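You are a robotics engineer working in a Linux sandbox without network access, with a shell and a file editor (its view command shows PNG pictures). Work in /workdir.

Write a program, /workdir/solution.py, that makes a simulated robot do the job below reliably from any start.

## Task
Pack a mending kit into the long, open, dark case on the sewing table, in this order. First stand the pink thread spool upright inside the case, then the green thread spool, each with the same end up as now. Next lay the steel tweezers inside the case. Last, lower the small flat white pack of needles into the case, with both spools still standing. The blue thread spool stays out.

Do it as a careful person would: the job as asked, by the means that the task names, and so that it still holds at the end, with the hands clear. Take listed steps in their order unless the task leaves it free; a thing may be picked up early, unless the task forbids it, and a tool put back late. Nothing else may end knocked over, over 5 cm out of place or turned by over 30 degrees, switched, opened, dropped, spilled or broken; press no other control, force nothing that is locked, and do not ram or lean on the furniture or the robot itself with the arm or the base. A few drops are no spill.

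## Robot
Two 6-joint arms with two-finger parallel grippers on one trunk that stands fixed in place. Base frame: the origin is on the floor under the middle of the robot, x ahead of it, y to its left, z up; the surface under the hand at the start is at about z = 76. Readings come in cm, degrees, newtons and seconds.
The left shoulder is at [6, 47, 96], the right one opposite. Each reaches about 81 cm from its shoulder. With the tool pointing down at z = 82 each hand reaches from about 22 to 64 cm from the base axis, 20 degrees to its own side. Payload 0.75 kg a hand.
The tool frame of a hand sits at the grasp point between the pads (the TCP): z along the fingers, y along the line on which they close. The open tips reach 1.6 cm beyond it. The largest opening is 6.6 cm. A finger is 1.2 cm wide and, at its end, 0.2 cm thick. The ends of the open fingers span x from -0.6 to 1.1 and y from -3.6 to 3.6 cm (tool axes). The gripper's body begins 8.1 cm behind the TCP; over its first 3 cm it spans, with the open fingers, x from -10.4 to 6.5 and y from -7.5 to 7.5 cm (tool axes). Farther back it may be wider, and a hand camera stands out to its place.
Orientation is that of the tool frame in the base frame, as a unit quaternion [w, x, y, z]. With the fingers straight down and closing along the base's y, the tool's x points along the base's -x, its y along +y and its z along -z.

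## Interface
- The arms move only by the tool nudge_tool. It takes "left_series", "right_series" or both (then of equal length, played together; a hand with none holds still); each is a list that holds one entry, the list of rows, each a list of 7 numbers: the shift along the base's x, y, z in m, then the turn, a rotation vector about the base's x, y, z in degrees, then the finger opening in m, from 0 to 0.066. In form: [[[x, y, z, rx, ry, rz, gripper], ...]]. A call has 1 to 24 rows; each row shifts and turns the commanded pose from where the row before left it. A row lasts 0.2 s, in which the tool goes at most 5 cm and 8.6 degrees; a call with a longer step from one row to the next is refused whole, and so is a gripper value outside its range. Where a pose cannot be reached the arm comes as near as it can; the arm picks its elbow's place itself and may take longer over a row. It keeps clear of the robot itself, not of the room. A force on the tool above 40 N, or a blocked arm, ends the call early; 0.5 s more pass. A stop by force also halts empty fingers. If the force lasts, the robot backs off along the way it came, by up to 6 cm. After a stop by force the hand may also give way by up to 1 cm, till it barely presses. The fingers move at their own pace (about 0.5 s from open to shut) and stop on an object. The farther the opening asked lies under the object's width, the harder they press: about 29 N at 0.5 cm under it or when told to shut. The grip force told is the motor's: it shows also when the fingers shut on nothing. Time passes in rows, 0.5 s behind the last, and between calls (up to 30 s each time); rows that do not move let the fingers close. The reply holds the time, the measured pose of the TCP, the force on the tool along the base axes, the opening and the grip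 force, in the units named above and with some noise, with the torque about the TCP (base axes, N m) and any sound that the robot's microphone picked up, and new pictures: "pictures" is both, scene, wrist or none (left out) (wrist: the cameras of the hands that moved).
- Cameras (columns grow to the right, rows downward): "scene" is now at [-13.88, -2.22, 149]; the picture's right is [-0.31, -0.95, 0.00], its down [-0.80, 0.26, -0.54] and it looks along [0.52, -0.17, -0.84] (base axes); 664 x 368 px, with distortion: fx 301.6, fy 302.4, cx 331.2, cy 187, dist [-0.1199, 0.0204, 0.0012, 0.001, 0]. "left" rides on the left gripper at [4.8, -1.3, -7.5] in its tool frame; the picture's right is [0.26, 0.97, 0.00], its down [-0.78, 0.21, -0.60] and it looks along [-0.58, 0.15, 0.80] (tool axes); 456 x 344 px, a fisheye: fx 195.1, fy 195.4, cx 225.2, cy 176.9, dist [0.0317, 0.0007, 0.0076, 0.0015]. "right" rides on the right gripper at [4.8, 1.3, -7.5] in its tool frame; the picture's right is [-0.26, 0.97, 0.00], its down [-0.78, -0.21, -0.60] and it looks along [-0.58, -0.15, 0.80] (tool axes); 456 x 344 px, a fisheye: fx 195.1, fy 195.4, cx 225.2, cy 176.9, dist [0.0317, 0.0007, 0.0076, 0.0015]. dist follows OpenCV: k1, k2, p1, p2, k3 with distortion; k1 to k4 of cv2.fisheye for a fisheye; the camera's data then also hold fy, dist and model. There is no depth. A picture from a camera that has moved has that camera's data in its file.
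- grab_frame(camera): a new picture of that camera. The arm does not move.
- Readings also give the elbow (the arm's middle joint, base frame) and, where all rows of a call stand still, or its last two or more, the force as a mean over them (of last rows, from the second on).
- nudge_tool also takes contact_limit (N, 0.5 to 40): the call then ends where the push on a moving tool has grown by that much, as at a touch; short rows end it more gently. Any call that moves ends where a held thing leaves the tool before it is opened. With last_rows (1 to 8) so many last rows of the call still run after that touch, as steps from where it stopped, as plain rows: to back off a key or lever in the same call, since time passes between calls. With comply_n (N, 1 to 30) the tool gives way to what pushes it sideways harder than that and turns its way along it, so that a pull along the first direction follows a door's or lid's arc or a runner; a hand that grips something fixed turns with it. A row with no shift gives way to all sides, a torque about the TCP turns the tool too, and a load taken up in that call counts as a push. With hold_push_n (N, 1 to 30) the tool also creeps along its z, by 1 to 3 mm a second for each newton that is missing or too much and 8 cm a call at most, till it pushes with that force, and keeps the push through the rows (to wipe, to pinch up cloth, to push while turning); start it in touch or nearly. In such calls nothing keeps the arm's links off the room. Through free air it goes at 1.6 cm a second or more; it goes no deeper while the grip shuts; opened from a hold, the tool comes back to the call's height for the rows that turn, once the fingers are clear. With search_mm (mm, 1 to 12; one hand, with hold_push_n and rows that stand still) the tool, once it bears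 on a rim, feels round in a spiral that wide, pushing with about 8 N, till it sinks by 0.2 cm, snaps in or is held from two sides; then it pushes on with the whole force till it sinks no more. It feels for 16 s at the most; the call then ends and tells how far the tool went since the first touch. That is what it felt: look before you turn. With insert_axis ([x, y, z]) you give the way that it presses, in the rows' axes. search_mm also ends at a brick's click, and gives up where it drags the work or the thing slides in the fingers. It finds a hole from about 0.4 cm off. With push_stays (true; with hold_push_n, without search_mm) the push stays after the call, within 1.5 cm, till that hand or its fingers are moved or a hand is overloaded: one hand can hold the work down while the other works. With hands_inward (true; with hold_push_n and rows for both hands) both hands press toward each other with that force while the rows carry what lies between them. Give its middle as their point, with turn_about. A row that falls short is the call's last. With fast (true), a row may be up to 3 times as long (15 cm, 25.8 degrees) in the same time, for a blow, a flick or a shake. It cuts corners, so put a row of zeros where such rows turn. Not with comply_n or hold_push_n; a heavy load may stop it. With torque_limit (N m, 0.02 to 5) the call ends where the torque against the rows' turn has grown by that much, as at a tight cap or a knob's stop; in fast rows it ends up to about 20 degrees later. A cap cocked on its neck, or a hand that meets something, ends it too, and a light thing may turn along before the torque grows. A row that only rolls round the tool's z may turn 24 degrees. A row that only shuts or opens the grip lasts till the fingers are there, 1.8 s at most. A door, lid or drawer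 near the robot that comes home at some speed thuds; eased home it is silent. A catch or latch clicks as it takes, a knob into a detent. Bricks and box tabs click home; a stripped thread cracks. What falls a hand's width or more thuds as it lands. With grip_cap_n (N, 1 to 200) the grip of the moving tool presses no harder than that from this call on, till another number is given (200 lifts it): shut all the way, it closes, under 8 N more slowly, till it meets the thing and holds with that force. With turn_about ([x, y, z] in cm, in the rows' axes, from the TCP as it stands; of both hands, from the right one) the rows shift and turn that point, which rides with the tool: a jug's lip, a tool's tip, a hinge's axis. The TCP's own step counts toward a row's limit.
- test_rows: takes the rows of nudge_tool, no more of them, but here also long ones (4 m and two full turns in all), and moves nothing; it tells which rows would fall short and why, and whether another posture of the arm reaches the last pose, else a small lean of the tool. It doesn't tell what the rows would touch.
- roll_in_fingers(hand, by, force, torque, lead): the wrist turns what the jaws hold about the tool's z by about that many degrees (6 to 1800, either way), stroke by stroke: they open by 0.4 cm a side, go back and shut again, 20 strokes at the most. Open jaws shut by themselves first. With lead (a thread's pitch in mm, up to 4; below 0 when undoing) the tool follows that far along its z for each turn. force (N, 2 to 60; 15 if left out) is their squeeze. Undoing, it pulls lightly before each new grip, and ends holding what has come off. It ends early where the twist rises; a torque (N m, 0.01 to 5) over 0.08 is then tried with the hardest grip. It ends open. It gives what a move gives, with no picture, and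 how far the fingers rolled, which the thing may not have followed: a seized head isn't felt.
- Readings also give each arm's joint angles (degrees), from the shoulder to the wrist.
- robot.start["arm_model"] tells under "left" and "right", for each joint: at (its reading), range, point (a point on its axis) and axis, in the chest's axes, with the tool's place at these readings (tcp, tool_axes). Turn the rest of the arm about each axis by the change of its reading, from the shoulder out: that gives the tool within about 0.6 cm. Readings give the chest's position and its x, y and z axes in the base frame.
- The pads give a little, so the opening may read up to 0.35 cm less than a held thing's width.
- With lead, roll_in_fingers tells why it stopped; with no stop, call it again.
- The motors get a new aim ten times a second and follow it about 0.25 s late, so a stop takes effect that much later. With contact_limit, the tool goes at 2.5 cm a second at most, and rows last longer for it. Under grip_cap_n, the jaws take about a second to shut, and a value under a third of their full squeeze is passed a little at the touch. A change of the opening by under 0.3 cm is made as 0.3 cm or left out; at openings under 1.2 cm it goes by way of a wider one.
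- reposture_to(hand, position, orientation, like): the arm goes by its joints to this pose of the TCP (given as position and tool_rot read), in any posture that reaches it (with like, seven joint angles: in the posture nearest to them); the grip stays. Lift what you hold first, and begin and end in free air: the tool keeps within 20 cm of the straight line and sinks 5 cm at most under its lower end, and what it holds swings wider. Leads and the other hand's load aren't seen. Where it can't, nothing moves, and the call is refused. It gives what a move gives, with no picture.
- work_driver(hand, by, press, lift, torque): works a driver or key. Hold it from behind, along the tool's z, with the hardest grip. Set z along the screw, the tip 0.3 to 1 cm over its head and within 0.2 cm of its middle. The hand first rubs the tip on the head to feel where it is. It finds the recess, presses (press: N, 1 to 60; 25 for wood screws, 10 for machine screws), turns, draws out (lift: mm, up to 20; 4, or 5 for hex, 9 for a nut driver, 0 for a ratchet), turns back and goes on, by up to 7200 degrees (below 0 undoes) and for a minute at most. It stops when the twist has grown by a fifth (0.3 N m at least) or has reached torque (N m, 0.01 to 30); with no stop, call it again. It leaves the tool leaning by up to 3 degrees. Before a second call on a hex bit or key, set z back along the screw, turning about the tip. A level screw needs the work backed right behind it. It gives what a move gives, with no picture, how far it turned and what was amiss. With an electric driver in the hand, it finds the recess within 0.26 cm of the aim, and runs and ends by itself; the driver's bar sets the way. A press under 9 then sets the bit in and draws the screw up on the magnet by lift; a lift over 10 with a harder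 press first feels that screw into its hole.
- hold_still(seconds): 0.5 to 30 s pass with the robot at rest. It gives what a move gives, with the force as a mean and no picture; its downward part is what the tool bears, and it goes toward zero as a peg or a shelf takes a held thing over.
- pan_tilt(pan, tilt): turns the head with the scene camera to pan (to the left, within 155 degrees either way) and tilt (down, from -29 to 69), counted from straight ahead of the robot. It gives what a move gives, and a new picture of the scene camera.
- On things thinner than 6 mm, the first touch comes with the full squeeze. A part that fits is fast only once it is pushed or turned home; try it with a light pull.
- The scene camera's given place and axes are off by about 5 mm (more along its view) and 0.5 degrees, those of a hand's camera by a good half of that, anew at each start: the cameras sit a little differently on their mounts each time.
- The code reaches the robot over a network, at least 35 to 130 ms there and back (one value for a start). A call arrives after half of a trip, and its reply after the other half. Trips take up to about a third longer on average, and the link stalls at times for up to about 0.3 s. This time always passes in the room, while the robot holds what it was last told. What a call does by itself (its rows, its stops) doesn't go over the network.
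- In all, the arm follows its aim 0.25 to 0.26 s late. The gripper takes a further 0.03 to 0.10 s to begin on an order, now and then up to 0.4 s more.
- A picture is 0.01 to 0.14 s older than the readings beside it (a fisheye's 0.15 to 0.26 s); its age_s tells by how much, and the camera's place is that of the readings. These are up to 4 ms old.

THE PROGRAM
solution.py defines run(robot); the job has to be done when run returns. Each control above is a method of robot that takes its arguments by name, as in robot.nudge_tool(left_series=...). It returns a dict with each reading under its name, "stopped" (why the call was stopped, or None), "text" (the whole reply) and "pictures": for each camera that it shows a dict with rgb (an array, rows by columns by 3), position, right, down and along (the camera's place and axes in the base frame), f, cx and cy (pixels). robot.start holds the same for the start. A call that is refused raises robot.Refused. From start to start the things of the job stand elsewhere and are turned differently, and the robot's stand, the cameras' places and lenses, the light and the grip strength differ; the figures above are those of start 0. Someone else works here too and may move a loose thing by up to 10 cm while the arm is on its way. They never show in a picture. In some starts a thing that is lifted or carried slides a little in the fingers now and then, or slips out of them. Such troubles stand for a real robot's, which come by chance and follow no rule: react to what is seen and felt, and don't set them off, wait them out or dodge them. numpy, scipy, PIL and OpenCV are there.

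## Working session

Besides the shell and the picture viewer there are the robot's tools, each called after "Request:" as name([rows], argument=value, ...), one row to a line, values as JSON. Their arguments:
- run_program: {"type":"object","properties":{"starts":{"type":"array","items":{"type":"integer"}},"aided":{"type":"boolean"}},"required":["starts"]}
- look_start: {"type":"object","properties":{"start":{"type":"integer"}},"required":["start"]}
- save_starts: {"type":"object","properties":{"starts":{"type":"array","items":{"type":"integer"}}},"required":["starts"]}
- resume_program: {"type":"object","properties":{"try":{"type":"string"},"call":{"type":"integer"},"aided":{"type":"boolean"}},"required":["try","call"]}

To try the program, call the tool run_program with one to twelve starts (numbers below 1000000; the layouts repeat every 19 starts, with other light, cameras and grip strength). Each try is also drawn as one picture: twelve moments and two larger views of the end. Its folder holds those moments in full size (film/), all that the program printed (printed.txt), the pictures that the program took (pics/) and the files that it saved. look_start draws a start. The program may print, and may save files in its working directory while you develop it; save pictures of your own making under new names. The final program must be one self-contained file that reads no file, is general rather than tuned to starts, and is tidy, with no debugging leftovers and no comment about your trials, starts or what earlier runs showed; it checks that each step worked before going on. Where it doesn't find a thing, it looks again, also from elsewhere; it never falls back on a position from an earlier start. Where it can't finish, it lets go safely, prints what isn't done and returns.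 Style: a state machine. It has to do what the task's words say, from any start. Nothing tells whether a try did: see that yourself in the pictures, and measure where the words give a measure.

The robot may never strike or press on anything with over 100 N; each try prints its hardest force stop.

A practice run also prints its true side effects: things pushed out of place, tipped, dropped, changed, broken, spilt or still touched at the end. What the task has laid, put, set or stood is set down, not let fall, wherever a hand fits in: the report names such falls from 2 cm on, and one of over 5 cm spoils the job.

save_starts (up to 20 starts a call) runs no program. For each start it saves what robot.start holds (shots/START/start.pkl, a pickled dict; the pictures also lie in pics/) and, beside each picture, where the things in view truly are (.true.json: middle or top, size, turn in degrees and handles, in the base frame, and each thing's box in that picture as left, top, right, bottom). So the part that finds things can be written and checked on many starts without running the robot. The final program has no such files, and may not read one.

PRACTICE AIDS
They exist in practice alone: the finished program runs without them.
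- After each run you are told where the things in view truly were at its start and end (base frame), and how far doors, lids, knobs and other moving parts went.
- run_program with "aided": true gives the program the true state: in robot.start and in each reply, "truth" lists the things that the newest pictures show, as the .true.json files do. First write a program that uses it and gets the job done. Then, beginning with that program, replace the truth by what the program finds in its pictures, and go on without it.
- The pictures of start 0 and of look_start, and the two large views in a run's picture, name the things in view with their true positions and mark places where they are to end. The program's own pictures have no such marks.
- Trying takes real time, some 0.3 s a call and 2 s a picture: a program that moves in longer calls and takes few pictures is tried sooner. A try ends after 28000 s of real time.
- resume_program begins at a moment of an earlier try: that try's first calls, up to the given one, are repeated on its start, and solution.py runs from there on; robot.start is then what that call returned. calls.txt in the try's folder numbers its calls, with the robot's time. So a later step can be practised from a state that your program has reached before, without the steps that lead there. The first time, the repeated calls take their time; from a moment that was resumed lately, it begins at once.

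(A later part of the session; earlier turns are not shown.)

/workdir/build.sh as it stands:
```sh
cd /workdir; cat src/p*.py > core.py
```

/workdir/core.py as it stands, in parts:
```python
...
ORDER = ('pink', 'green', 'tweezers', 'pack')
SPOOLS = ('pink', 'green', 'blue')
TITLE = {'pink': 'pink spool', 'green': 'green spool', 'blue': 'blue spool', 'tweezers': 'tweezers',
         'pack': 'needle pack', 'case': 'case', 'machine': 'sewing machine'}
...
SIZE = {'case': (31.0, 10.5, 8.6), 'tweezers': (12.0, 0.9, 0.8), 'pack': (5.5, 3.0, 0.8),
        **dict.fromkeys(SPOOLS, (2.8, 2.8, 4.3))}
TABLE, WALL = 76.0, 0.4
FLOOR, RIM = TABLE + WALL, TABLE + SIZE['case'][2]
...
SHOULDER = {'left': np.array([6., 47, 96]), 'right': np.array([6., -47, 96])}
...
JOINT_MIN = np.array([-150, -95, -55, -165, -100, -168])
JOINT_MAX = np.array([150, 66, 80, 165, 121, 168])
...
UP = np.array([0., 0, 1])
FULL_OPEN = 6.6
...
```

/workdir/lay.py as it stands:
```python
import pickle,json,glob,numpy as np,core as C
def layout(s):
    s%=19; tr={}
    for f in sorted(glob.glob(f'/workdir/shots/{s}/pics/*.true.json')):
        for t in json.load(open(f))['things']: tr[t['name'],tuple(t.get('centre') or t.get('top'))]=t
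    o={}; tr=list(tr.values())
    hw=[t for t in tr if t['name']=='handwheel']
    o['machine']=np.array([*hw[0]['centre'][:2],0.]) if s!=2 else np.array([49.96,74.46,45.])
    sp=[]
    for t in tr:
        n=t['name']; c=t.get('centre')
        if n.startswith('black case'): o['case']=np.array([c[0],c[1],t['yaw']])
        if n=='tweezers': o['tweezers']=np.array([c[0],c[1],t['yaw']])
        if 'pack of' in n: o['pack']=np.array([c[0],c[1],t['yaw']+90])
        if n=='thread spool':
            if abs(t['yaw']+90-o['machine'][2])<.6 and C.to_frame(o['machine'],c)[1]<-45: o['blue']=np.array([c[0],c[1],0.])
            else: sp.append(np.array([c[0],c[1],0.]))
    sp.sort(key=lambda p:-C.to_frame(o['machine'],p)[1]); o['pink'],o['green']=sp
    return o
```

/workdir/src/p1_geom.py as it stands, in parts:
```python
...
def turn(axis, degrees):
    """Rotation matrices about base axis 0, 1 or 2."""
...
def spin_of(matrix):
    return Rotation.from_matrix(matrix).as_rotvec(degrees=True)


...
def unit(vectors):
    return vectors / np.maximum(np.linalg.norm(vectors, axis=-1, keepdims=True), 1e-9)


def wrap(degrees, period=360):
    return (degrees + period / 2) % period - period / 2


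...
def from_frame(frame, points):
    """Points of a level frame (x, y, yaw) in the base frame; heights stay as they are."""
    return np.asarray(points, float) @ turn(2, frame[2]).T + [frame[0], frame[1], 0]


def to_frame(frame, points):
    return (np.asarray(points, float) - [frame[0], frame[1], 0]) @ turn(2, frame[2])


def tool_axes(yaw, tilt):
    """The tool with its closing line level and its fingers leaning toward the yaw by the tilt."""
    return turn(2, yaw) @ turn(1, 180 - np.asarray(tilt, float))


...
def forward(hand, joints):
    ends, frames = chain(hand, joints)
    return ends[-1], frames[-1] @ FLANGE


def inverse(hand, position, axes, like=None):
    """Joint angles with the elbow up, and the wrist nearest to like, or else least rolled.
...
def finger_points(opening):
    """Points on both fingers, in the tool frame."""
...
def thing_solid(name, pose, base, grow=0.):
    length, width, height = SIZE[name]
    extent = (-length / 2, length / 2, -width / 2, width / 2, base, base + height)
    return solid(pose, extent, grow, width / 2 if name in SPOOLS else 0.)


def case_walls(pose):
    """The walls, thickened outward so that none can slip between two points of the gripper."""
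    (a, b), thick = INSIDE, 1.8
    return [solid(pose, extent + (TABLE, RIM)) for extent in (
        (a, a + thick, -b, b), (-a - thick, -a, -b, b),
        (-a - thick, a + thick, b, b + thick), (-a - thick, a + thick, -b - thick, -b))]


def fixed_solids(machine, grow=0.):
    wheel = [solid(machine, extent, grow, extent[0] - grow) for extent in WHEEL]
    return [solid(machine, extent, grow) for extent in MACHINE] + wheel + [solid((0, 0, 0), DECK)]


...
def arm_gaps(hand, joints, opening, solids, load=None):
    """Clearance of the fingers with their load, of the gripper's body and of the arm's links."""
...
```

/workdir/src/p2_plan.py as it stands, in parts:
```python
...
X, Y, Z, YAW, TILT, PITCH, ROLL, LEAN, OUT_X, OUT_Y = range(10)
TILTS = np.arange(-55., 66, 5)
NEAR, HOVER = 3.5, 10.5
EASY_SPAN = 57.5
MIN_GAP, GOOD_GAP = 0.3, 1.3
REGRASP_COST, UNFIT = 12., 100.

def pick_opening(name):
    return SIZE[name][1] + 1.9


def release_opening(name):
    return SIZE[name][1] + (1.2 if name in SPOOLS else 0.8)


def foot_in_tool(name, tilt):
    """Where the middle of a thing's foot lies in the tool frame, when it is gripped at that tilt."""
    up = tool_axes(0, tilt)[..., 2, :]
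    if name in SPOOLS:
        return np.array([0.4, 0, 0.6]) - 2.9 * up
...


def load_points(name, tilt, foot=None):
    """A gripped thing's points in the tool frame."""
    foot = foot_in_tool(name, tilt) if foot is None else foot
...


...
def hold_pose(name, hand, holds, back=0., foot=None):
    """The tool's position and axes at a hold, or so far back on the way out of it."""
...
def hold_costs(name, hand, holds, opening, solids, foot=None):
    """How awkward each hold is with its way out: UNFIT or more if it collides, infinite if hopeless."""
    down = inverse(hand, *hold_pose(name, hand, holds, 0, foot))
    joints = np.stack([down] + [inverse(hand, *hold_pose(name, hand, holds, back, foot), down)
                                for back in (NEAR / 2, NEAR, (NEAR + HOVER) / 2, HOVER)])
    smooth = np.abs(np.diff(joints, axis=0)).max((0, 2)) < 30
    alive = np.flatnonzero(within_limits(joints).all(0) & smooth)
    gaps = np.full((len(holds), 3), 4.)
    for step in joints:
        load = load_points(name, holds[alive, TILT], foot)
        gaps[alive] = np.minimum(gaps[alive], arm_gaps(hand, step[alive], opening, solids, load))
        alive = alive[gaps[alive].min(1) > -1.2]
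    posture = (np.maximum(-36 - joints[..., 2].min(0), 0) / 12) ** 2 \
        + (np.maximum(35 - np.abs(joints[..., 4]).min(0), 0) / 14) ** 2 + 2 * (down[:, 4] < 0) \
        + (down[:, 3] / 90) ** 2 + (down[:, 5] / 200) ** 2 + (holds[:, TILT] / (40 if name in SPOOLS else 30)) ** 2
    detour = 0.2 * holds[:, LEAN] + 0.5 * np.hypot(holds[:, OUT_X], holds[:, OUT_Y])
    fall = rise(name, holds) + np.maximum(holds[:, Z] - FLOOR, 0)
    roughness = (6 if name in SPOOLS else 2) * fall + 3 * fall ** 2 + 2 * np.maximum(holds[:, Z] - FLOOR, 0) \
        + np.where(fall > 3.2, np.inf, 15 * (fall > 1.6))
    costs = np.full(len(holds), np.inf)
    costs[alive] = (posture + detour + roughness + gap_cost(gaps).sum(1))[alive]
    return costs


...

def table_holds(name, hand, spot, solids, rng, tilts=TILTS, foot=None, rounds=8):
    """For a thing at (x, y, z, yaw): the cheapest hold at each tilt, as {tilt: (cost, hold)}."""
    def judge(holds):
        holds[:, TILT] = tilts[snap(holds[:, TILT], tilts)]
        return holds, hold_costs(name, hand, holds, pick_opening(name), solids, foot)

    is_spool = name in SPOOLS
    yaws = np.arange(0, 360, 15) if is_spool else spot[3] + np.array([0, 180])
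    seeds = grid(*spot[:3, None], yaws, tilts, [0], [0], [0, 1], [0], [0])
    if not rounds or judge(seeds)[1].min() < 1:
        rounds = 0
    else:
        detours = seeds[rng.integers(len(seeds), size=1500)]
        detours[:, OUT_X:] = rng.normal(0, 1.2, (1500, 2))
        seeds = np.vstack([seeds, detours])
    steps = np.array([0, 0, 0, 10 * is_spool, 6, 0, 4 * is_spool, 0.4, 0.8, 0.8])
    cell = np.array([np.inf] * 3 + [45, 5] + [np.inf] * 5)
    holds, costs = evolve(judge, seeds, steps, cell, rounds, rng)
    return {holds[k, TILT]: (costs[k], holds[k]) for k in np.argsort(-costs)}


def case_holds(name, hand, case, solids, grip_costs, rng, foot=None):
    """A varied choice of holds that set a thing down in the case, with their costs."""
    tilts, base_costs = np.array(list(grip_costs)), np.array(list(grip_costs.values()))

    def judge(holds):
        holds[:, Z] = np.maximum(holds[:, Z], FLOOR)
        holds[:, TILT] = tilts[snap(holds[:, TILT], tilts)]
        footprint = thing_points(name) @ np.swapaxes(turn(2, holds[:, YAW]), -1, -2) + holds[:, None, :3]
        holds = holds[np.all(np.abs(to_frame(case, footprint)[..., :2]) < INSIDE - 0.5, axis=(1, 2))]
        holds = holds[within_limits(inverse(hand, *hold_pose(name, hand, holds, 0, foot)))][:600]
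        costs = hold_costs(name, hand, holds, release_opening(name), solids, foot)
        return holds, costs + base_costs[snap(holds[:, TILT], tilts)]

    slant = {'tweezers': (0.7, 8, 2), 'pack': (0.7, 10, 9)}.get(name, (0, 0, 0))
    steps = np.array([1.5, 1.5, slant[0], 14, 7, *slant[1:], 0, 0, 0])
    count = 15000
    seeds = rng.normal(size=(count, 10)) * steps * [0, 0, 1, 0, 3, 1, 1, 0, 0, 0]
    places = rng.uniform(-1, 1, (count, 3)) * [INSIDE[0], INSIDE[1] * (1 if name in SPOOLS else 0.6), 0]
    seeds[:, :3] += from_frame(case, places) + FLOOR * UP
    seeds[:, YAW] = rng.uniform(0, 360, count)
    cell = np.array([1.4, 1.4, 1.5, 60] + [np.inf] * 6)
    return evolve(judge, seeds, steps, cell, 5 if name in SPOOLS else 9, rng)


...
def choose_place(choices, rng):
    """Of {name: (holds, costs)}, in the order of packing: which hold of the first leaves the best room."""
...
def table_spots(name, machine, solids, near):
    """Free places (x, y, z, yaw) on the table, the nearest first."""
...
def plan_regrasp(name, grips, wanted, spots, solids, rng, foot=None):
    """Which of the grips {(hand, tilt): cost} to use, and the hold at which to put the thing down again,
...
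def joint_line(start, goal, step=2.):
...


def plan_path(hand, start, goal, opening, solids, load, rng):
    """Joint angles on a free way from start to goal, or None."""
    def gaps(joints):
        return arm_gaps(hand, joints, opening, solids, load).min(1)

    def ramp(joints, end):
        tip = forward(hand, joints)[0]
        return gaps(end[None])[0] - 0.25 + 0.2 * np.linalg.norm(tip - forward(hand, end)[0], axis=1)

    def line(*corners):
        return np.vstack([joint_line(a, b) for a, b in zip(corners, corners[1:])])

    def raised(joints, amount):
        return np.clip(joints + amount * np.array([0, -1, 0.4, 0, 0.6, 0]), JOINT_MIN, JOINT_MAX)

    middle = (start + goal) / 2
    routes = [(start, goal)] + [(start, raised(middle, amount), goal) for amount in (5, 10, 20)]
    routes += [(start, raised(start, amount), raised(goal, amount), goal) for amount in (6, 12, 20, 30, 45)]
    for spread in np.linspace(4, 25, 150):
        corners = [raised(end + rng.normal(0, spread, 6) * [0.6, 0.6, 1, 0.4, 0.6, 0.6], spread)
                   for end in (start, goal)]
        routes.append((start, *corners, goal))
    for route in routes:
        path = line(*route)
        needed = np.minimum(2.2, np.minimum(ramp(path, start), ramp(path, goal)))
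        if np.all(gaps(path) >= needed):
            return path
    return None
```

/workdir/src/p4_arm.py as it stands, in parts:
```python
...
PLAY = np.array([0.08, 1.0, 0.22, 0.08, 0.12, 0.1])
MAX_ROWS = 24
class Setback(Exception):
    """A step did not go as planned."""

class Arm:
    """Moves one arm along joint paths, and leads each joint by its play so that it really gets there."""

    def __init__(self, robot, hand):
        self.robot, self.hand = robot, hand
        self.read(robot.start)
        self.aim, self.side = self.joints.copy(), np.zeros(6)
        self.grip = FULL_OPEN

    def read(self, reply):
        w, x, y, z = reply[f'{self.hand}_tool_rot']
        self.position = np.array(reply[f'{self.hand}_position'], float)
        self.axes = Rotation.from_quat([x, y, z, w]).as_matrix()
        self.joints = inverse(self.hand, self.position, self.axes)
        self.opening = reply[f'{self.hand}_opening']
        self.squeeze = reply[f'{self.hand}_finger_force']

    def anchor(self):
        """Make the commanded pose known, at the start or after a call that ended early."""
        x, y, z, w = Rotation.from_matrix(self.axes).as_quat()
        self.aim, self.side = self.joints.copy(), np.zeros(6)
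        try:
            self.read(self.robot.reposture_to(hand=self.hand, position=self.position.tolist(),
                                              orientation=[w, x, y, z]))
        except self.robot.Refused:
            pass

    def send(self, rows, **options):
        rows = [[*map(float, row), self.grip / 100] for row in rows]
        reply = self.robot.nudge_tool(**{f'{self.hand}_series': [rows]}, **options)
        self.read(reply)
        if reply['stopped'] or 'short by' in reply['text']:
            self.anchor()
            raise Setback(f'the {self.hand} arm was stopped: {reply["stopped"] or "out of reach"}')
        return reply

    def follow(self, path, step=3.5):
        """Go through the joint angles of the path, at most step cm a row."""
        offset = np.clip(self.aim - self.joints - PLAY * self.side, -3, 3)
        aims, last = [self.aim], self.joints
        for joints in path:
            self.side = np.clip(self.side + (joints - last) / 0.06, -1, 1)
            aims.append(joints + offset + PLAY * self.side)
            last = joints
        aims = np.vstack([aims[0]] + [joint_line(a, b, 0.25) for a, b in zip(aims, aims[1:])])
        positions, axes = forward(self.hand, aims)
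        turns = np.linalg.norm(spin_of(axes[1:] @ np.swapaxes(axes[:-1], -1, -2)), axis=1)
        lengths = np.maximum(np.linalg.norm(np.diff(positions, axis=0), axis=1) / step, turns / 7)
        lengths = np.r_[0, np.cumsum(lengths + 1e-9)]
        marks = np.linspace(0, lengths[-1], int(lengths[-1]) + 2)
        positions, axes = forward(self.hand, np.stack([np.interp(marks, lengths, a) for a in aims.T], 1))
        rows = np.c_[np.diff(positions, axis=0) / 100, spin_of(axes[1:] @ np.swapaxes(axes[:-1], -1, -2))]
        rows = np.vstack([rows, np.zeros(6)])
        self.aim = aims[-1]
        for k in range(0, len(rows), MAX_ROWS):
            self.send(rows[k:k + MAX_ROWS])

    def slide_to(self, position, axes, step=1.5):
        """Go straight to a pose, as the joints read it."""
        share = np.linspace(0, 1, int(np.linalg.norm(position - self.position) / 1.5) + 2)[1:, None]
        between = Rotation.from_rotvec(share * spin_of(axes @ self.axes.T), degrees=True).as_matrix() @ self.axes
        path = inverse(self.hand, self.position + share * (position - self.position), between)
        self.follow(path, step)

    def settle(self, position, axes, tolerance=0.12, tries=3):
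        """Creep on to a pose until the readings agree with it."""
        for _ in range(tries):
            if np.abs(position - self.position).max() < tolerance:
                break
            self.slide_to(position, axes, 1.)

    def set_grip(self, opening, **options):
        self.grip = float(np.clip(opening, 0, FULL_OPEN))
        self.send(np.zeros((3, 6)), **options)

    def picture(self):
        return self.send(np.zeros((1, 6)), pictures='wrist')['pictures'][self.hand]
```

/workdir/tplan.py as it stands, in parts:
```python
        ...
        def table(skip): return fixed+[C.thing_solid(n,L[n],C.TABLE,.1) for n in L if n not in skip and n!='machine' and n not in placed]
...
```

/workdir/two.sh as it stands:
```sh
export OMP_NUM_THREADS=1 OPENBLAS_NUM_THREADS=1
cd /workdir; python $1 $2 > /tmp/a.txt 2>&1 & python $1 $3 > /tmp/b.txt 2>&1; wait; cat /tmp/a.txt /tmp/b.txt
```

```bash
cd /workdir; python - <<'EOF'
s=open('src/p2_plan.py').read()
s=s.replace("NEAR, HOVER = 3.5, 10.5\n","HOVER = 10.5\n")
s=s.replace('''def pick_opening(name):''','''def first_leg(name):
    """How far back the fingertips are clear of the thing."""
    return 3.3 if name in SPOOLS else 1.7


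def pick_opening(name):''')
s=s.replace('''    way = min(back, NEAR) * unit((1 - lean) * UP - lean * axes[..., 2]) \\
        + max(back - NEAR, 0) *''','''    way = min(back, first_leg(name)) * unit((1 - lean) * UP - lean * axes[..., 2]) \\
        + max(back - first_leg(name), 0) *''')
s=s.replace('''    down = inverse(hand, *hold_pose(name, hand, holds, 0, foot))
    joints = np.stack([down] + [inverse(hand, *hold_pose(name, hand, holds, back, foot), down)
                                for back in (NEAR / 2, NEAR, (NEAR + HOVER) / 2, HOVER)])
''','''    down = inverse(hand, *hold_pose(name, hand, holds, 0, foot))
    joints = np.stack([down] + [inverse(hand, *hold_pose(name, hand, holds, back, foot), down)
                                for back in np.linspace(first_leg(name), HOVER, 4)])
''')
s=s.replace('''    for step in joints:
        load = load_points(name, holds[alive, TILT], foot)
''','''    for k, step in enumerate(joints):
        load = load_points(name, holds[alive, TILT], foot) if k or np.any(holds[:, Z] > TABLE) else None
''')
s=s.replace('''def table_holds(name, hand, spot, solids, rng, tilts=TILTS, foot=None, rounds=8):''','''def table_holds(name, hand, spot, solids, rng, tilts=TILTS, foot=None, rounds=8, near=None):''')
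s=s.replace('''    if not rounds or judge(seeds)[1].min() < 1:''','''    if near is not None:
        seeds = near[None].copy()
    elif not rounds or judge(seeds)[1].min() < 1:''')
s=s.replace("def case_holds(name, hand, case, solids, grip_costs, rng, foot=None):","def case_holds(name, hand, case, solids, grip_costs, rng, foot=None):")
a=s.index("def plan_path")
s=s[:a]+'''def plan_route(hand, start, goal, opening, solids, load, rng):
    """The corners of a free way through the joints from start to goal, or None.

    Away from its ends the way keeps well clear of the solids, and above the height of the case's rim.
    """
    carried = finger_points(opening) if load is None else np.vstack([finger_points(opening), load])

    def margins(joints):
        position, axes = forward(hand, joints)
        lowest = position[:, 2] + (axes[:, 2] @ carried.T).min(1)
        return position, np.c_[arm_gaps(hand, joints, opening, solids, load), lowest - RIM]

    def raised(joints, amount):
        return np.clip(joints + amount * np.array([0, -1, 0.4, 0, 0.6, 0]), JOINT_MIN, JOINT_MAX)

    routes = [(start, goal)] + [(start, raised((start + goal) / 2, amount), goal) for amount in (5, 10, 20)]
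    routes += [(start, raised(start, amount), raised(goal, amount), goal) for amount in (6, 12, 20, 30, 45)]
    for spread in np.linspace(4, 30, 400):
        corners = [raised(end + rng.normal(0, spread, 6) * [0.6, 0.6, 1, 0.4, 0.6, 0.6], spread * rng.random())
                   for end in (start, goal)]
        routes.append((start, *corners, goal))
    ends, end_margins = margins(np.array([start, goal]))
    for route in routes:
        places, found = margins(np.vstack([joint_line(a, b) for a, b in zip(route, route[1:])]))
        away = np.linalg.norm(places[:, None] - ends, axis=-1)
        if np.all(found >= np.minimum(2.2, (end_margins - 0.4 + 0.15 * away[..., None]).min(1))):
            return route
    return None

'''
open('src/p2_plan.py','w').write(s)

s=open('src/p4_arm.py').read()
a=s.index("class Arm:")
s=s[:a]+'''class Arm:
    """Moves one arm along joint paths, and leads each joint by its play so that it really gets there."""

    def __init__(self, robot, hand):
        self.robot, self.hand = robot, hand
        self.signs = np.array([-1, 1, 1, -1, 1, -1]) if hand == 'left' else np.ones(6)
        self.grip = FULL_OPEN
        self.position, self.travelled = np.array(robot.start[f'{hand}_position'], float), 0.
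        self.read(robot.start)
        self.aim, self.side, self.offset = self.joints, np.zeros(6), np.zeros(6)

    def read(self, reply):
        w, x, y, z = reply[f'{self.hand}_tool_rot']
        position = np.array(reply[f'{self.hand}_position'], float)
        self.travelled += np.linalg.norm(position - self.position)
        self.position, self.axes = position, Rotation.from_quat([x, y, z, w]).as_matrix()
        angles = np.delete(reply[f'{self.hand}_joint angles'], 2) * self.signs - [0, 0, 90, 0, 0, 0]
        self.joints = inverse(self.hand, self.position, self.axes, angles)
        self.opening = reply[f'{self.hand}_opening']

    def checked(self, reply):
        self.read(reply)
        if reply['stopped'] or 'short by' in reply['text']:
            self.aim, self.side, self.offset = None, np.zeros(6), np.zeros(6)
            raise Setback(f'the {self.hand} arm was stopped: {reply["stopped"] or "out of reach"}')
        return reply

    def reposture(self, joints):
        """Go by the joints. This also makes the commanded pose known, after a call that ended early."""
        position, axes = forward(self.hand, joints)
        x, y, z, w = Rotation.from_matrix(axes).as_quat().tolist()
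        like = np.insert((joints + [0, 0, 90, 0, 0, 0]) * self.signs, 2, 0)
        self.side = np.clip((joints - self.joints) / 2, -1, 1)
        self.checked(self.robot.reposture_to(hand=self.hand, position=position.tolist(),
                                             orientation=[w, x, y, z], like=like.tolist()))
        self.aim = joints
        self.offset = self.aim - self.joints - PLAY * self.side

    def send(self, rows, **options):
        rows = [[*map(float, row), self.grip / 100] for row in rows]
        return self.checked(self.robot.nudge_tool(**{f'{self.hand}_series': [rows]}, **options))

    def follow(self, path, step):
        """Go through the joint angles of the path, at most step cm a row."""
        if self.aim is None:
            self.reposture(self.joints)
        aims, last = [self.aim], self.joints
        for joints in path:
            self.side = np.clip(self.side + (joints - last) / 0.08, -1, 1)
            aims.append(joints + self.offset + PLAY * self.side)
            last = joints
        aims = np.vstack([aims[0]] + [joint_line(a, b, 0.25) for a, b in zip(aims, aims[1:])])
        shifts, turns = self.steps(aims)
        lengths = np.maximum(np.linalg.norm(shifts, axis=1) / step, np.linalg.norm(turns, axis=1) / 7)
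        lengths = np.r_[0, np.cumsum(lengths + 1e-9)]
        marks = np.linspace(0, lengths[-1], int(lengths[-1]) + 2)
        shifts, turns = self.steps(np.stack([np.interp(marks, lengths, angles) for angles in aims.T], 1))
        rows = np.vstack([np.c_[shifts / 100, turns], np.zeros(6)])
        self.aim = aims[-1]
        for k in range(0, len(rows), MAX_ROWS):
            self.send(rows[k:k + MAX_ROWS])
        trust = 1. if len(rows) > 5 else 0.7
        self.offset += trust * (np.clip(self.aim - self.joints - PLAY * self.side, -3, 3) - self.offset)

    def steps(self, joints):
        positions, axes = forward(self.hand, joints)
        return np.diff(positions, axis=0), spin_of(axes[1:] @ np.swapaxes(axes[:-1], -1, -2))

    def travel(self, route):
        """Go along the corners of a route. Rows cannot lead the wrist through its straight posture."""
        path = []
        for start, end in zip(route, route[1:]):
            if min(start[4], end[4]) < 10 and max(start[4], end[4]) > -10:
                if path:
                    self.follow(np.vstack(path), 3.5)
                path = []
                self.reposture(end + self.offset)
            else:
                path.append(joint_line(start, end))
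        if path:
            self.follow(np.vstack(path), 3.5)

    def slide_to(self, position, axes, step=1.5):
        """Go straight to a pose, as the joints read it."""
        share = np.linspace(0, 1, int(np.linalg.norm(position - self.position) / 1.5) + 2)[1:, None]
        between = Rotation.from_rotvec(share * spin_of(axes @ self.axes.T), degrees=True).as_matrix() @ self.axes
        self.follow(inverse(self.hand, self.position + share * (position - self.position), between, self.joints), step)

    def set_grip(self, opening, **options):
        self.grip = float(np.clip(opening, 0, FULL_OPEN))
        self.send(np.zeros((3, 6)), **options)

    def picture(self):
        return self.send(np.zeros((1, 6)), pictures='wrist')['pictures'][self.hand]

'''
open('src/p4_arm.py','w').write(s)
EOF
cat > src/p5_job.py <<'EOF'

# ------------------------------------------------------------------------------------------ the job

MAX_SETBACKS = 14
SQUEEZE = 22


class Job:
    """The state machine. Each state does one step, checks it, and returns the next state."""

    def __init__(self, robot):
        self.robot = robot
        self.rng = np.random.default_rng(0)
        self.arms = {hand: Arm(robot, hand) for hand in HANDS}
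        self.world = World(self.arms)
        self.rest = {hand: self.rest_posture(arm) for hand, arm in self.arms.items()}
        self.packed = []
        self.setbacks = 0
        self.arm = self.name = None     # the arm at work, and the thing it works on
        self.pick = self.place = None   # the planned holds
        self.case_then = None           # where the case stood when the place was planned
        self.way = None                 # the hold on whose way out the tool is, and how far back

    def run(self):
        state = self.survey
        while state:
            try:
                state = state()
            except (Setback, self.robot.Refused) as trouble:
                print(f'Setback: {trouble}')
                self.setbacks += 1
                state = self.recover if self.setbacks <= MAX_SETBACKS else self.give_up

    # States

    def survey(self):
        """Look over the table with the arms out of the way, until all that is needed is found."""
        for arm in self.arms.values():
            self.park(arm)
        self.world.survey(self.robot, self.needed())
        missing = [name for name in self.needed() if name not in self.world.base]
        if missing:
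            raise Setback('cannot find the ' + ' and the '.join(TITLE[name] for name in missing))
        return self.plan

    def plan(self):
        """Choose the hand, the grip and the place for the next thing."""
        names = [name for name in ORDER if name not in self.packed]
        if not names:
            return self.finish
        self.name = names[0]
        grips = {}
        for k, name in enumerate(names):
            solids = self.world.solids(without=names[:k + 1])
            grips[name] = {(hand, tilt): entry for hand in HANDS for tilt, entry in
                           table_holds(name, hand, self.world.spot(name), solids, self.rng).items()}
        own = grips[self.name]
        if not own:
            raise Setback(f'no way to grip the {TITLE[self.name]}')
        costs = {name: self.grip_costs(found) for name, found in grips.items()}
        hand, self.place = self.choose(costs)
        grip = hand, self.place[TILT]
        if costs[self.name][grip] >= REGRASP_COST:
            grip, self.place = self.stopover({key: entry[0] for key, entry in own.items()}, grip)
        if self.arm not in (None, self.arms[grip[0]]):
            self.park(self.arm)
        self.arm, self.pick = self.arms[grip[0]], own[grip][1]
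        return self.approach

    def approach(self):
        """Hover over the thing and look at it again."""
        self.arm.set_grip(pick_opening(self.name))
        self.hover(self.pick)
        return self.descend if self.aim_at_thing() else self.plan

    def descend(self):
        """Come close to the thing and look once more."""
        self.move_along(self.pick, first_leg(self.name) + 1.5)
        if self.aim_at_thing():
            return self.grasp
        self.move_along(self.pick, HOVER)
        return self.plan

    def grasp(self):
        """Take the thing and lift it."""
        self.move_along(self.pick, first_leg(self.name), tolerance=0.2)
        self.move_along(self.pick, 0, tolerance=0.15)
        self.arm.set_grip(0, grip_cap_n=SQUEEZE)
        self.check_grip()
        self.world.take(self.name, self.arm, self.pick[TILT])
        self.move_along(self.pick, HOVER)
        self.check_grip()
        return self.carry

    def carry(self):
        """Hover over the place, and look at it and at the thing in the fingers."""
        self.hover(self.place)
        return self.lower if self.aim_at_place() else self.replan

    def replan(self):
        """Choose another place for the thing in the hand."""
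        self.place = self.place_for_held()
        return self.carry

    def lower(self):
        """Bring the thing close to its support and look once more."""
        self.move_along(self.place, HOVER - 1, tolerance=0.2)
        self.move_along(self.place, 4., tolerance=0.25)
        if self.aim_at_place():
            return self.set_down
        self.move_along(self.way[0], HOVER)
        return self.replan

    def set_down(self):
        """Let the thing touch, open the fingers and draw them out."""
        self.move_along(self.place, 1., tolerance=0.2)
        self.move_along(self.place, -0.1, tolerance=0.2)
        self.check_grip()
        in_case = self.place[Z] > TABLE
        self.arm.set_grip(release_opening(self.name) if in_case else pick_opening(self.name))
        self.world.release(self.place)
        self.move_along(self.place, HOVER)
        return self.inspect

    def inspect(self):
        """See that the thing is where it was put."""
        self.arm.set_grip(FULL_OPEN)
        self.look(self.name)
        if self.world.in_case(self.name):
            self.packed.append(self.name)
        return self.plan

    def finish(self):
        for arm in self.arms.values():
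            self.park(arm)
        self.world.survey(self.robot, self.needed())
        print('The kit is packed.')
        return None

    def recover(self):
        """Get the tool clear after a setback, and go on from what is known now."""
        if self.arm and self.world.held and not self.gripping():
            self.world.lose()
        if self.arm and not self.world.held:
            self.arm.set_grip(pick_opening(self.name) if self.way is None or self.way[0][Z] == TABLE
                              else release_opening(self.name))
        if self.way:
            self.move_along(self.way[0], HOVER)
        return self.replan if self.world.held else self.survey

    def give_up(self):
        print('Not done: ' + ', '.join(TITLE[name] for name in ORDER if name not in self.packed))
        return None

    # Steps that the states share

    def needed(self):
        return ['machine', 'case'] + [name for name in ORDER if name not in self.packed]

    @staticmethod
    def grip_costs(grips):
        """What each hand and tilt costs beyond the best grip. Any can be had by way of a second grasp."""
        least = min([cost for cost, _ in grips.values()], default=0)
        return {(hand, tilt): min(grips.get((hand, tilt), [np.inf])[0] - least, REGRASP_COST)
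                for hand in HANDS for tilt in TILTS}

    def choose(self, grip_costs):
        """The hand and the hold in the case for the first of these things, with room for the others."""
        choices, hands = {}, []
        self.case_then = self.world.pose('case')
        solids = self.world.solids(without=list(grip_costs), open_case=True)
        for name, costs in grip_costs.items():
            found = []
            for hand in sorted({hand for hand, _ in costs}):
                by_tilt = {tilt: cost for (other, tilt), cost in costs.items() if other == hand}
                found.append(case_holds(name, hand, self.case_then, solids, by_tilt, self.rng, self.world.foot(name)))
                hands += [hand] * len(found[-1][1]) * (name == self.name)
            choices[name] = tuple(np.concatenate(part) for part in zip(*found))
        if not hands:
            raise Setback(f'no room in the case for the {TITLE[self.name]}')
        k = choose_place(choices, self.rng)
        return hands[k], choices[self.name][0][k]

    def stopover(self, grips, wanted):
        """The grip and the place on the table from which the thing can be taken with the wanted grip."""
        solids = self.world.solids(without=[self.name])
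        spots = table_spots(self.name, self.world.pose('machine'), solids, self.world.pose(self.name))
        grip, place = plan_regrasp(self.name, grips, wanted, spots, solids, self.rng, self.world.foot(self.name))
        if grip is None:
            raise Setback(f'no place on the table to take the {TITLE[self.name]} anew')
        return grip, place

    def place_for_held(self):
        costs = {name: self.grip_costs({}) for name in ORDER if name not in self.packed}
        costs[self.name] = {(self.arm.hand, self.world.held_tilt()): 0.}
        return self.choose(costs)[1]

    @staticmethod
    def rest_posture(arm):
        """Raised and drawn in, and turned outward so that the head sees the table."""
        outward = np.sign(SHOULDER[arm.hand][1])
        waist = outward * max(outward * arm.joints[0], 15)
        position = SHOULDER[arm.hand] + turn(2, waist) @ [18, 0, 20]
        return inverse(arm.hand, position, tool_axes(waist, 0))

    def park(self, arm):
        rest = self.rest[arm.hand]
        if np.abs(arm.joints - rest).max() < 5:
            return
        if 'machine' in self.world.base:
            self.travel(arm, rest)
        else:
            arm.reposture(arm.joints)
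            arm.travel([arm.joints, np.r_[arm.joints[0], rest[1:5], arm.joints[5]], rest])

    def travel(self, arm, goal):
        route = plan_route(arm.hand, arm.joints, goal, arm.opening, self.world.solids(), self.world.load(), self.rng)
        if route is None:
            raise Setback(f'no free way for the {arm.hand} arm')
        self.way = None
        arm.travel(route)

    def target(self, hold, back):
        """The pose that the readings must show for the tool to be so far back from a hold."""
        pose = hold_pose(self.name, self.arm.hand, hold, back, self.world.foot(self.name))
        return self.world.as_read(self.arm, *pose)

    def hover(self, hold):
        down = inverse(self.arm.hand, *self.target(hold, 0))
        self.travel(self.arm, inverse(self.arm.hand, *self.target(hold, HOVER), down))
        self.way = hold, HOVER

    def move_along(self, hold, back, tolerance=None):
        """Move on a hold's way out; with a tolerance, go on till the readings agree."""
        corner, last = first_leg(self.name), self.way[1]
        stops = [corner] * bool(min(back, last) < corner < max(back, last)) + [back]
        for stop in stops:
            self.way = hold, min(self.way[1], stop)
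            self.arm.slide_to(*self.target(hold, stop), 1. if min(stop, self.way[1]) < corner else 1.5)
            self.way = hold, stop
        position, axes = self.target(hold, back)
        for _ in range(3 if tolerance else 0):
            if np.abs(position - self.arm.position).max() > tolerance:
                self.arm.slide_to(position, axes, 1.)

    def look(self, *names):
        return self.world.look(self.arm, self.arm.picture(), names)

    def gripping(self):
        return -0.5 < self.arm.opening - SIZE[self.name][1] < 0.35

    def check_grip(self):
        if not self.gripping():
            raise Setback(f'the {TITLE[self.name]} is not in the fingers')

    def aim_at_thing(self):
        """Look, and bring the planned grasp up to date. False if it has to be planned anew."""
        self.look(self.name)
        if self.name not in self.world.base:
            raise Setback(f'the {TITLE[self.name]} is not where it was')
        spot, hold = self.world.spot(self.name), self.pick.copy()
        hold[:3] = spot[:3]
        if self.name not in SPOOLS:
            hold[YAW] += wrap(spot[3] - hold[YAW], 180)
        if np.linalg.norm(hold[:2] - self.pick[:2]) > 3 or abs(hold[YAW] - self.pick[YAW]) > 15:
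            return False
        self.pick = hold
        return True

    def aim_at_place(self):
        """Look, and bring the planned place up to date. False if it has to be planned anew."""
        self.look(self.name)
        self.check_grip()
        if self.place[Z] == TABLE:
            return True
        case, hold = self.world.pose('case'), self.place.copy()
        hold[:3] = from_frame(case, to_frame(self.case_then, hold[:3]))
        hold[YAW] += case[2] - self.case_then[2]
        if np.linalg.norm(hold[:2] - self.place[:2]) > 2:
            return False
        self.place, self.case_then = hold, case
        return True


def run(robot):
    Job(robot).run()
EOF
cat > src/p3_see.py <<'EOF'
EOF
cat > devrun.py <<'EOF'
import sys,pickle,time,traceback; sys.path.insert(0,'/workdir')
import numpy as np, core as C, lay
np.set_printoptions(precision=2,suppress=True,linewidth=170,sign=' ')
class Log:
    def __init__(s,robot): s.r=robot; s.start=robot.start; s.Refused=robot.Refused; s.log=[('start',{},robot.start,{})]; s.job=None; s.tag=''
    def __getattr__(s,k):
        def f(**a):
            meta=dict(tag=s.tag,name=s.job and s.job.name)
            try: r=getattr(s.r,k)(**a)
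            except s.Refused as e: s.log.append((k,a,str(e),meta)); raise
            s.log.append((k,a,r,meta))
            for w in('sound','thud','click'):
                if w in r['text']: print('   TEXT',[l for l in r['text'].split('\n') if w in l]); break
            return r
        return f
def traced(job,robot):
    robot.job=job
    for n in 'survey search plan approach descend grasp carry replan lower set_down inspect finish recover give_up'.split():
        if hasattr(job,n):
            def mk(n,f):
                def g():
                    robot.tag=n; t=time.process_time(); o=f(); a=job.arm
                    if n in('plan','replan') and job.name and job.place is not None: print(f'{n} {job.name} {a.hand} pick',job.pick.round(1),'place',job.place.round(1),'%.0fs'%(time.process_time()-t))
                    if n=='grasp': print('  opening',a.opening)
                    return o
                return g
            setattr(job,n,mk(n,getattr(job,n)))
class TruthWorld:
    def __init__(s,arms):
        s.arms=arms; s.base={}; s.p={}; s.held=None; s.robot=arms['left'].robot
        t=[t for t in s.robot.start['truth'] if t['name'].startswith('black')][0]
        s.L=min((lay.layout(k) for k in range(19)),key=lambda L:np.linalg.norm(L['case'][:2]-t['centre'][:2]))
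    def sync(s):
        tr=s.robot.log[-1][2].get('truth',[]); sp=[]
        for t in tr:
            n=t['name']; c=t.get('centre'); k=None
            if n.startswith('black case'): k='case'
            if n=='tweezers': k=n
            if 'pack of' in n: k='pack'
            if n=='thread spool': k=min([q for q in C.SPOOLS if q in s.p],key=lambda q:np.linalg.norm(s.p[q][:2]-c[:2]))
            if k and k==s.held: print('  held',k,(np.array(c)-s.arm.position)@s.arm.axes,t.get('tilt'))
            elif k:
                new=np.array([c[0],c[1],t['yaw']+90*(k=='pack')]); d=np.linalg.norm(new[:2]-s.p[k][:2])
                if k=='case': new[2]=s.p[k][2]+C.wrap(new[2]-s.p[k][2],180)
                if d>.15 or t.get('tilt'): print('  truth',k,'off by',new[:2]-s.p[k][:2],c[2],t.get('tilt'))
                s.p[k]=new; s.base[k]=C.FLOOR if k!='case' and s.in_case(k) else C.TABLE
    def survey(s,robot,names):
        if not s.p:
            s.p={k:v.copy() for k,v in s.L.items()}; s.base={k:C.TABLE for k in s.p}
        c=np.mean([s.p[k] for k in ('case','machine','green','tweezers')],0)[:2]-[-13,0]
        robot.pan_tilt(pan=float(np.degrees(np.arctan2(c[1],c[0]))),tilt=float(np.degrees(np.arctan2(70,np.linalg.norm(c))))); s.sync()
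    def look(s,arm,pic,names): s.sync()
    def pose(s,n): return s.p[n].copy()
    def spot(s,n): return np.array([*s.p[n][:2],s.base[n],s.p[n][2]])
    def solids(s,without=(),open_case=False):
        o=C.fixed_solids(s.p['machine'],0.3)+[C.thing_solid(n,s.p[n],s.base[n],.12) for n in s.base if n not in ('machine','case',s.held,*without)]
        return o+(C.case_walls(s.p['case']) if open_case else [C.thing_solid('case',s.p['case'],C.TABLE,.1)])
    def take(s,n,arm,tilt): s.held,s.arm,s.tilt=n,arm,tilt
    def release(s,hold): s.p[s.held]=hold[[0,1,3]]; s.base[s.held]=min(hold[2],C.FLOOR); s.held=None
    def lose(s): s.held=None
    def foot(s,n): return C.foot_in_tool(n,s.tilt) if n==s.held else None
    def held_tilt(s): return s.tilt
    def load(s): return C.load_points(s.held,s.tilt) if s.held else None
    def as_read(s,arm,p,R): return p,R
    def in_case(s,n): return np.all(np.abs(C.to_frame(s.p['case'],[*s.p[n][:2],0])[:2])<C.INSIDE)
def run(robot,truth=False):
    robot=Log(robot)
    if truth: C.World=TruthWorld
    try:
        job=C.Job(robot); traced(job,robot); job.run()
    finally: pickle.dump(robot.log,open('log.pkl','wb'))
EOF
cat > solution.py <<'EOF'
import sys; sys.path.insert(0,'/workdir')
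import devrun
def run(robot): devrun.run(robot,truth=True)
EOF
sh build.sh; bash two.sh tplan.py "8 2" "13 12"
```

```text
8 pi l-25 (-5,2,85,0.0) c2 g0 [27 8s] | gr r-20 (9,2,87,0.0) c2 g0 | tw l-5 (-0,-0,0,1.8) c41 g7 | pa l10 (-9,-1,89,0.4) c5 g0
2 pi l-20 (-9,3,-90,0.0) c5 g9 [206 4s] | gr l10 (-10,-1,-87,0.0) c18 RE l20 g0 | tw l25 (-1,1,13,1.6) c24 g1 | pa l-25 (-4,1,85,1.4) c20 g2
13 pi r-20 (-9,-3,-89,0.0) c14 RE l60 g11 [21 11s] | gr r0 (-9,1,-89,0.0) c1 g0 | tw l0 (-1,-0,1,0.6) c4 g1 | pa l5 (9,-1,87,0.4) c2 g0
12 pi l-30 (2,2,-82,0.0) c11 g9 [26 8s] | gr r-25 (4,-3,-85,0.0) c6 g1 | tw l10 (-5,0,-5,0.4) c4 g2 | pa r-5 (10,-1,-89,0.8) c6 g0
```

Request:
run_program(starts=[0], aided=true)

```text
start 0: the program ran to its end; ended at 588 s after 214 calls; force stops 0; side effects: thread spool is still touched; picture: runs/008_start0/film.png
truly, at the start (base frame, cm): thread spool middle [34.7, 19.1, 78.1], turned 91.0 degrees; eyelet case top [35.9, 1.4, 76.4], turned 11.0 degrees; thread spool middle [40.5, -25.9, 78.1], turned -2.0 degrees; tweezers middle [25.3, 20.6, 76.4], turned -107.0 degrees; black case of eyelet boxes middle [35.9, 1.4, 80.3], turned 11.0 degrees; sealed pack of machine needles middle [23.4, -14.7, 76.4], turned -173.0 degrees; handwheel middle [43.0, 22.3, 93.5], turned to 0.0 degrees (shut 0.0, open 360.0); lamp key middle [45.6, 29.8, 102.5], slid to -0.0 (shut 0.0, open 0.3); tack key middle [45.6, 33.7, 102.5], slid to -0.0 (shut 0.0, open 0.3); reverse lever middle [35.1, 34.7, 89.2], turned to -0.0 degrees (shut 0.0, open 22.0); seam key middle [45.6, 37.5, 102.5], slid to -0.0 (shut 0.0, open 0.3); winder latch middle [43.3, 43.8, 100.3], turned to 0.0 degrees (shut 0.0, open 48.0); stitch length dial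 middle [35.9, 43.8, 89.2], turned to 90.0 degrees (shut 0.0, open 180.0); main switch middle [59.5, 17.0, 82.6], turned to 180.0 degrees (shut 0.0, open 180.0); thread spool middle [50.1, -28.0, 78.1], turned -90.0 degrees; winder spindle middle [45.0, 47.5, 99.6], turned to 0.0 degrees (shut 0.0, open 360.0)
truly, at the end (base frame, cm): thread spool middle [30.2, 20.9, 78.1], turned 89.0 degrees; eyelet case top [35.9, 1.4, 76.4], turned 11.0 degrees; thread spool middle [40.5, -25.9, 78.1], turned -2.0 degrees; tweezers middle [25.3, 20.6, 76.4], turned -107.0 degrees; black case of eyelet boxes middle [35.9, 1.4, 80.3], turned 11.0 degrees; sealed pack of machine needles middle [23.4, -14.7, 76.4], turned -173.0 degrees; reverse lever middle [35.1, 34.7, 89.2], turned to -0.0 degrees (shut 0.0, open 22.0); handwheel middle [43.0, 22.3, 93.5], turned to 0.0 degrees (shut 0.0, open 360.0); stitch length dial middle [35.9, 43.8, 89.2], turned to 90.0 degrees (shut 0.0, open 180.0); lamp key middle [45.6, 29.8, 102.5], slid to -0.0 (shut 0.0, open 0.3); main switch middle [59.5, 17.0, 82.6], turned to 180.0 degrees (shut 0.0, open 180.0); tack key middle [45.6, 33.7, 102.5], slid to -0.0 (shut 0.0, open 0.3); seam key middle [45.6, 37.5, 102.5], slid to -0.0 (shut 0.0, open 0.3); winder latch middle [43.3, 43.8, 100.3], turned to 0.0 degrees (shut 0.0, open 48.0); table drawer middle [38.6, -11.0, 66.3], slid to 0.0 (shut 0.0, open 25.0); winder spindle middle [45.0, 47.5, 99.6], turned to 0.0 degrees (shut 0.0, open 360.0)
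truly, parts that move: handwheel turns from 0 (shut) to 360 (open) degrees: 0 at the start, 0 to 0 on the way, 0 at the end; lamp key slides from 0 (shut) to 3 (open) mm: -0 at the start, -0 to -0 on the way, -0 at the end; tack key slides from 0 (shut) to 3 (open) mm: -0 at the start, -0 to -0 on the way, -0 at the end; reverse lever turns from 0 (shut) to 22 (open) degrees: -0 at the start, -0 to -0 on the way, -0 at the end; seam key slides from 0 (shut) to 3 (open) mm: -0 at the start, -0 to -0 on the way, -0 at the end; winder latch turns from 0 (shut) to 48 (open) degrees: 0 at the start, 0 to 0 on the way, 0 at the end; stitch length dial turns from 0 (shut) to 180 (open) degrees: 90 at the start, 90 to 90 on the way, 90 at the end; main switch turns from 0 (shut) to 180 (open) degrees: 180 at the start, 180 to 180 on the way, 180 at the end
  0.    0.    0.    0. ] place [ 34.2   2.7  76.4 269.5 -15.    0.    0.    0.    0.    0. ] 11s
Setback: the pink spool is not in the fingers
  truth pink off by [-0.5  0.3] 78.1 0
plan pink left pick [ 33.2  20.1  76.  240.   -5.    0.    0.    0.    0.    0. ] place [35.1 -0.8 76.4 99.7 -5.  -0.   0.   0.   0.   0. ] 11s
Setback: the pink spool is not in the fingers
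plan pink left pick [ 33.1  20.1  76.  240.   -5.    0.    0.    0.    0.    0. ] place [ 27.    0.9  76.4 285.8  -5.    0.    0.    0.    0.    0. ] 9s
Setback: the pink spool is not in the fingers
plan pink left pick [ 33.   20.2  76.  255.  -15.    0.    0.    0.    0.    0. ] place [ 35.8  -0.8  76.4  93.3 -15.    0.    0.    0.    0.   -0. ] 14s
Setback: the pink spool is not in the fingers
  truth pink off by [-0.4  0. ] 78.1 0
plan pink left pick [ 32.6  20.2  76.  255.  -15.    0.    0.    0.    0.    0. ] place [ 27.5   2.2  76.4 287.5 -15.    0.    0.   -0.    0.    0. ] 12s
Setback: the pink spool is not in the fingers
  truth pink off by [-0.3  0.2] 78.1 0
plan pink left pick [ 32.3  20.4  76.  255.  -15.    0.    0.    0.    0.    0. ] place [ 33.6   3.6  76.4 278.5 -15.    0.    0.    0.    0.    0. ] 12s
Setback: the pink spool is not in the fingers
  truth pink off by [-0.4  0.1] 78.1 0
plan pink left pick [ 31.9  20.5  76.  255.  -10.    0.    0.    0.    0.    0. ] place [ 27.1   1.5  76.4 277.1 -10.    0.    0.    0.    0.   -0. ] 10s
Setback: the pink spool is not in the fingers
  truth pink off by [-0.5  0.1] 78.1 0
plan pink left pick [ 31.4  20.6  76.  255.  -15.    0.    0.    0.    0.    0. ] place [ 27.1   2.1  76.4 285.1 -15.    0.    0.    0.    0.    0. ] 11s
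Setback: the pink spool is not in the fingers
  truth pink off by [-0.4  0.1] 78.1 0
plan pink left pick [ 31.   20.7  76.  255.  -15.    0.    0.    0.    0.    0. ] place [ 35.5  -0.5  76.4  89.3 -15.    0.   -0.    0.    0.    0. ] 11s
Setback: the pink spool is not in the fingers
  truth pink off by [-0.3  0. ] 78.1 0
plan pink left pick [ 30.7  20.7  76.  255.  -10.    0.    0.    0.    0.    0. ] place [ 34.4  -0.8  76.4 105.7 -10.    0.    0.    0.    0.    0. ] 13s
Setback: the pink spool is not in the fingers
  truth pink off by [-0.2  0.1] 78.1 0
plan pink left pick [ 30.5  20.8  76.  255.  -20.    0.    0.    0.    0.    0. ] place [ 33.3   3.2  76.4 269.2 -20.    0.    0.    0.   -0.    0. ] 8s
Setback: the pink spool is not in the fingers
Not done: pink spool, green spool, tweezers, needle pack
```

```bash
cd /workdir; head -8 runs/008_start0/printed.txt; python - <<'EOF'
import pickle,numpy as np
log=pickle.load(open('runs/008_start0/log.pkl','rb'))
for i,(k,a,r,m) in enumerate(log[:26]):
    if isinstance(r,str): print(i,k,r); continue
    print(i,m.get('tag'),k[:6],len(a.get('left_series',[[]])[0]),r['clock'],r['left_position'],r['left_opening'],r['left_finger_force'],r['left_contact_force'])
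EOF
```

```text
plan pink left pick [ 34.7  19.1  76.  255.  -15.    0.    0.    0.    0.    0. ] place [ 33.7   3.5  76.4 284.9 -15.    0.    0.    0.    0.    0. ] 11s
Setback: the pink spool is not in the fingers
plan pink left pick [ 34.6  19.1  76.  255.  -15.    0.    0.    0.    0.    0. ] place [ 27.9   2.1  76.4 277.7 -15.    0.    0.    0.    0.    0. ] 12s
Setback: the pink spool is not in the fingers
plan pink left pick [ 34.5  19.2  76.  225.  -20.    0.    0.    0.    0.    0. ] place [ 35.4  -0.8  76.4  96.7 -20.    0.    0.    0.    0.    0. ] 11s
Setback: the pink spool is not in the fingers
  truth pink off by [-0.4  0.4] 78.1 0
plan pink left pick [ 34.1  19.6  76.  240.  -15.    0.    0.    0.    0.    0. ] place [ 26.3   1.7  76.4 284.5 -15.    0.    0.    0.    0.    0. ] 11s
0 None start 0 0.0 [32.77, 13.31, 103.17] 6.59 0.1 [0.2, 0.2, 0.6]
1 survey repost 0 0.8 [32.81, 13.34, 103.07] 6.59 0.1 [0.3, -0.4, 4.4]
2 survey nudge_ 16 4.7 [23.05, 51.53, 115.95] 6.59 0.1 [6.9, -0.6, 8.7]
3 survey repost 0 5.5 [23.05, 51.54, 115.94] 6.59 0.1 [5.9, -0.9, 8.5]
4 survey nudge_ 0 9.1 [23.04, 51.55, 115.91] 6.59 0.0 [4.8, -0.3, 5.3]
5 survey pan_ti 0 10.5 [23.03, 51.55, 115.9] 6.59 0.1 [5.3, 0.3, 5.4]
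6 approach nudge_ 3 22.9 [23.01, 51.56, 115.87] 4.72 0.0 [-0.1, -1.5, -3.5]
7 approach nudge_ 22 28.4 [34.26, 18.58, 88.68] 4.72 0.1 [-10.2, 12.6, 1.1]
8 approach nudge_ 1 29.2 [34.28, 18.56, 88.68] 4.72 0.1 [-10.0, 11.7, 0.1]
9 descend nudge_ 5 30.8 [34.84, 18.38, 84.31] 4.72 0.0 [0.9, -3.5, 5.6]
10 descend nudge_ 1 31.6 [34.83, 18.4, 84.29] 4.72 0.1 [1.3, -1.7, 6.1]
11 grasp nudge_ 3 32.8 [34.63, 18.64, 82.79] 4.72 0.0 [3.3, -3.2, 6.1]
12 grasp nudge_ 5 34.5 [34.53, 18.76, 79.11] 4.72 0.0 [-1.9, 2.7, 4.2]
13 grasp nudge_ 3 35.7 [34.66, 18.58, 79.3] 4.72 0.0 [9.6, -11.8, -7.6]
14 grasp nudge_ 3 37.7 [34.71, 18.5, 79.36] 2.23 19.7 [12.1, -13.2, 0.3]
15 recover nudge_ 3 39.1 [34.64, 18.47, 79.4] 4.75 0.2 [5.1, -6.0, -7.2]
16 recover nudge_ 5 40.7 [34.48, 18.66, 82.45] 4.75 0.0 [-1.2, 2.6, -10.3]
17 recover nudge_ 6 42.5 [34.42, 18.77, 89.87] 4.75 0.0 [-0.8, 1.5, -10.0]
18 survey nudge_ 23 48.2 [23.04, 51.24, 116.38] 4.75 0.0 [1.1, -2.2, 8.7]
19 survey pan_ti 0 49.4 [23.03, 51.26, 116.35] 4.75 0.0 [0.4, -0.6, 8.0]
20 approach nudge_ 3 62.1 [23.04, 51.35, 116.19] 4.75 0.0 [-2.8, -1.7, 1.0]
21 approach nudge_ 24 68.1 [35.42, 18.67, 89.43] 4.75 0.1 [1.2, -3.0, 4.6]
22 approach nudge_ 1 68.9 [35.4, 18.69, 89.37] 4.75 0.0 [1.8, -2.7, 5.1]
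23 approach nudge_ 1 69.7 [35.39, 18.71, 89.34] 4.75 0.0 [1.1, -1.7, 4.8]
24 descend nudge_ 5 71.3 [34.43, 18.72, 84.35] 4.75 0.0 [3.4, -2.6, 6.6]
25 descend nudge_ 1 72.2 [34.42, 18.73, 84.32] 4.75 0.0 [2.3, -2.4, 6.4]
```

```bash
cd /workdir; sed -i 's/return -0.5 < self.arm.opening - SIZE\[self.name\]\[1\] < 0.35/return 0.5 * SIZE[self.name][1] < self.arm.opening < SIZE[self.name][1] + 0.4/' src/p5_job.py; sed -i 's/^MAX_SETBACKS = 14/MAX_SETBACKS = 4/' src/p5_job.py; sh build.sh
python - <<'EOF'
s=open('/workdir/devrun.py').read()
s=s.replace("""    finally: pickle.dump(robot.log,open('log.pkl','wb'))""","""    finally: pickle.dump(robot.log,open('log.pkl','wb')); print(' '*1800)""")
open('/workdir/devrun.py','w').write(s)
EOF
```

```text
(no output)
```

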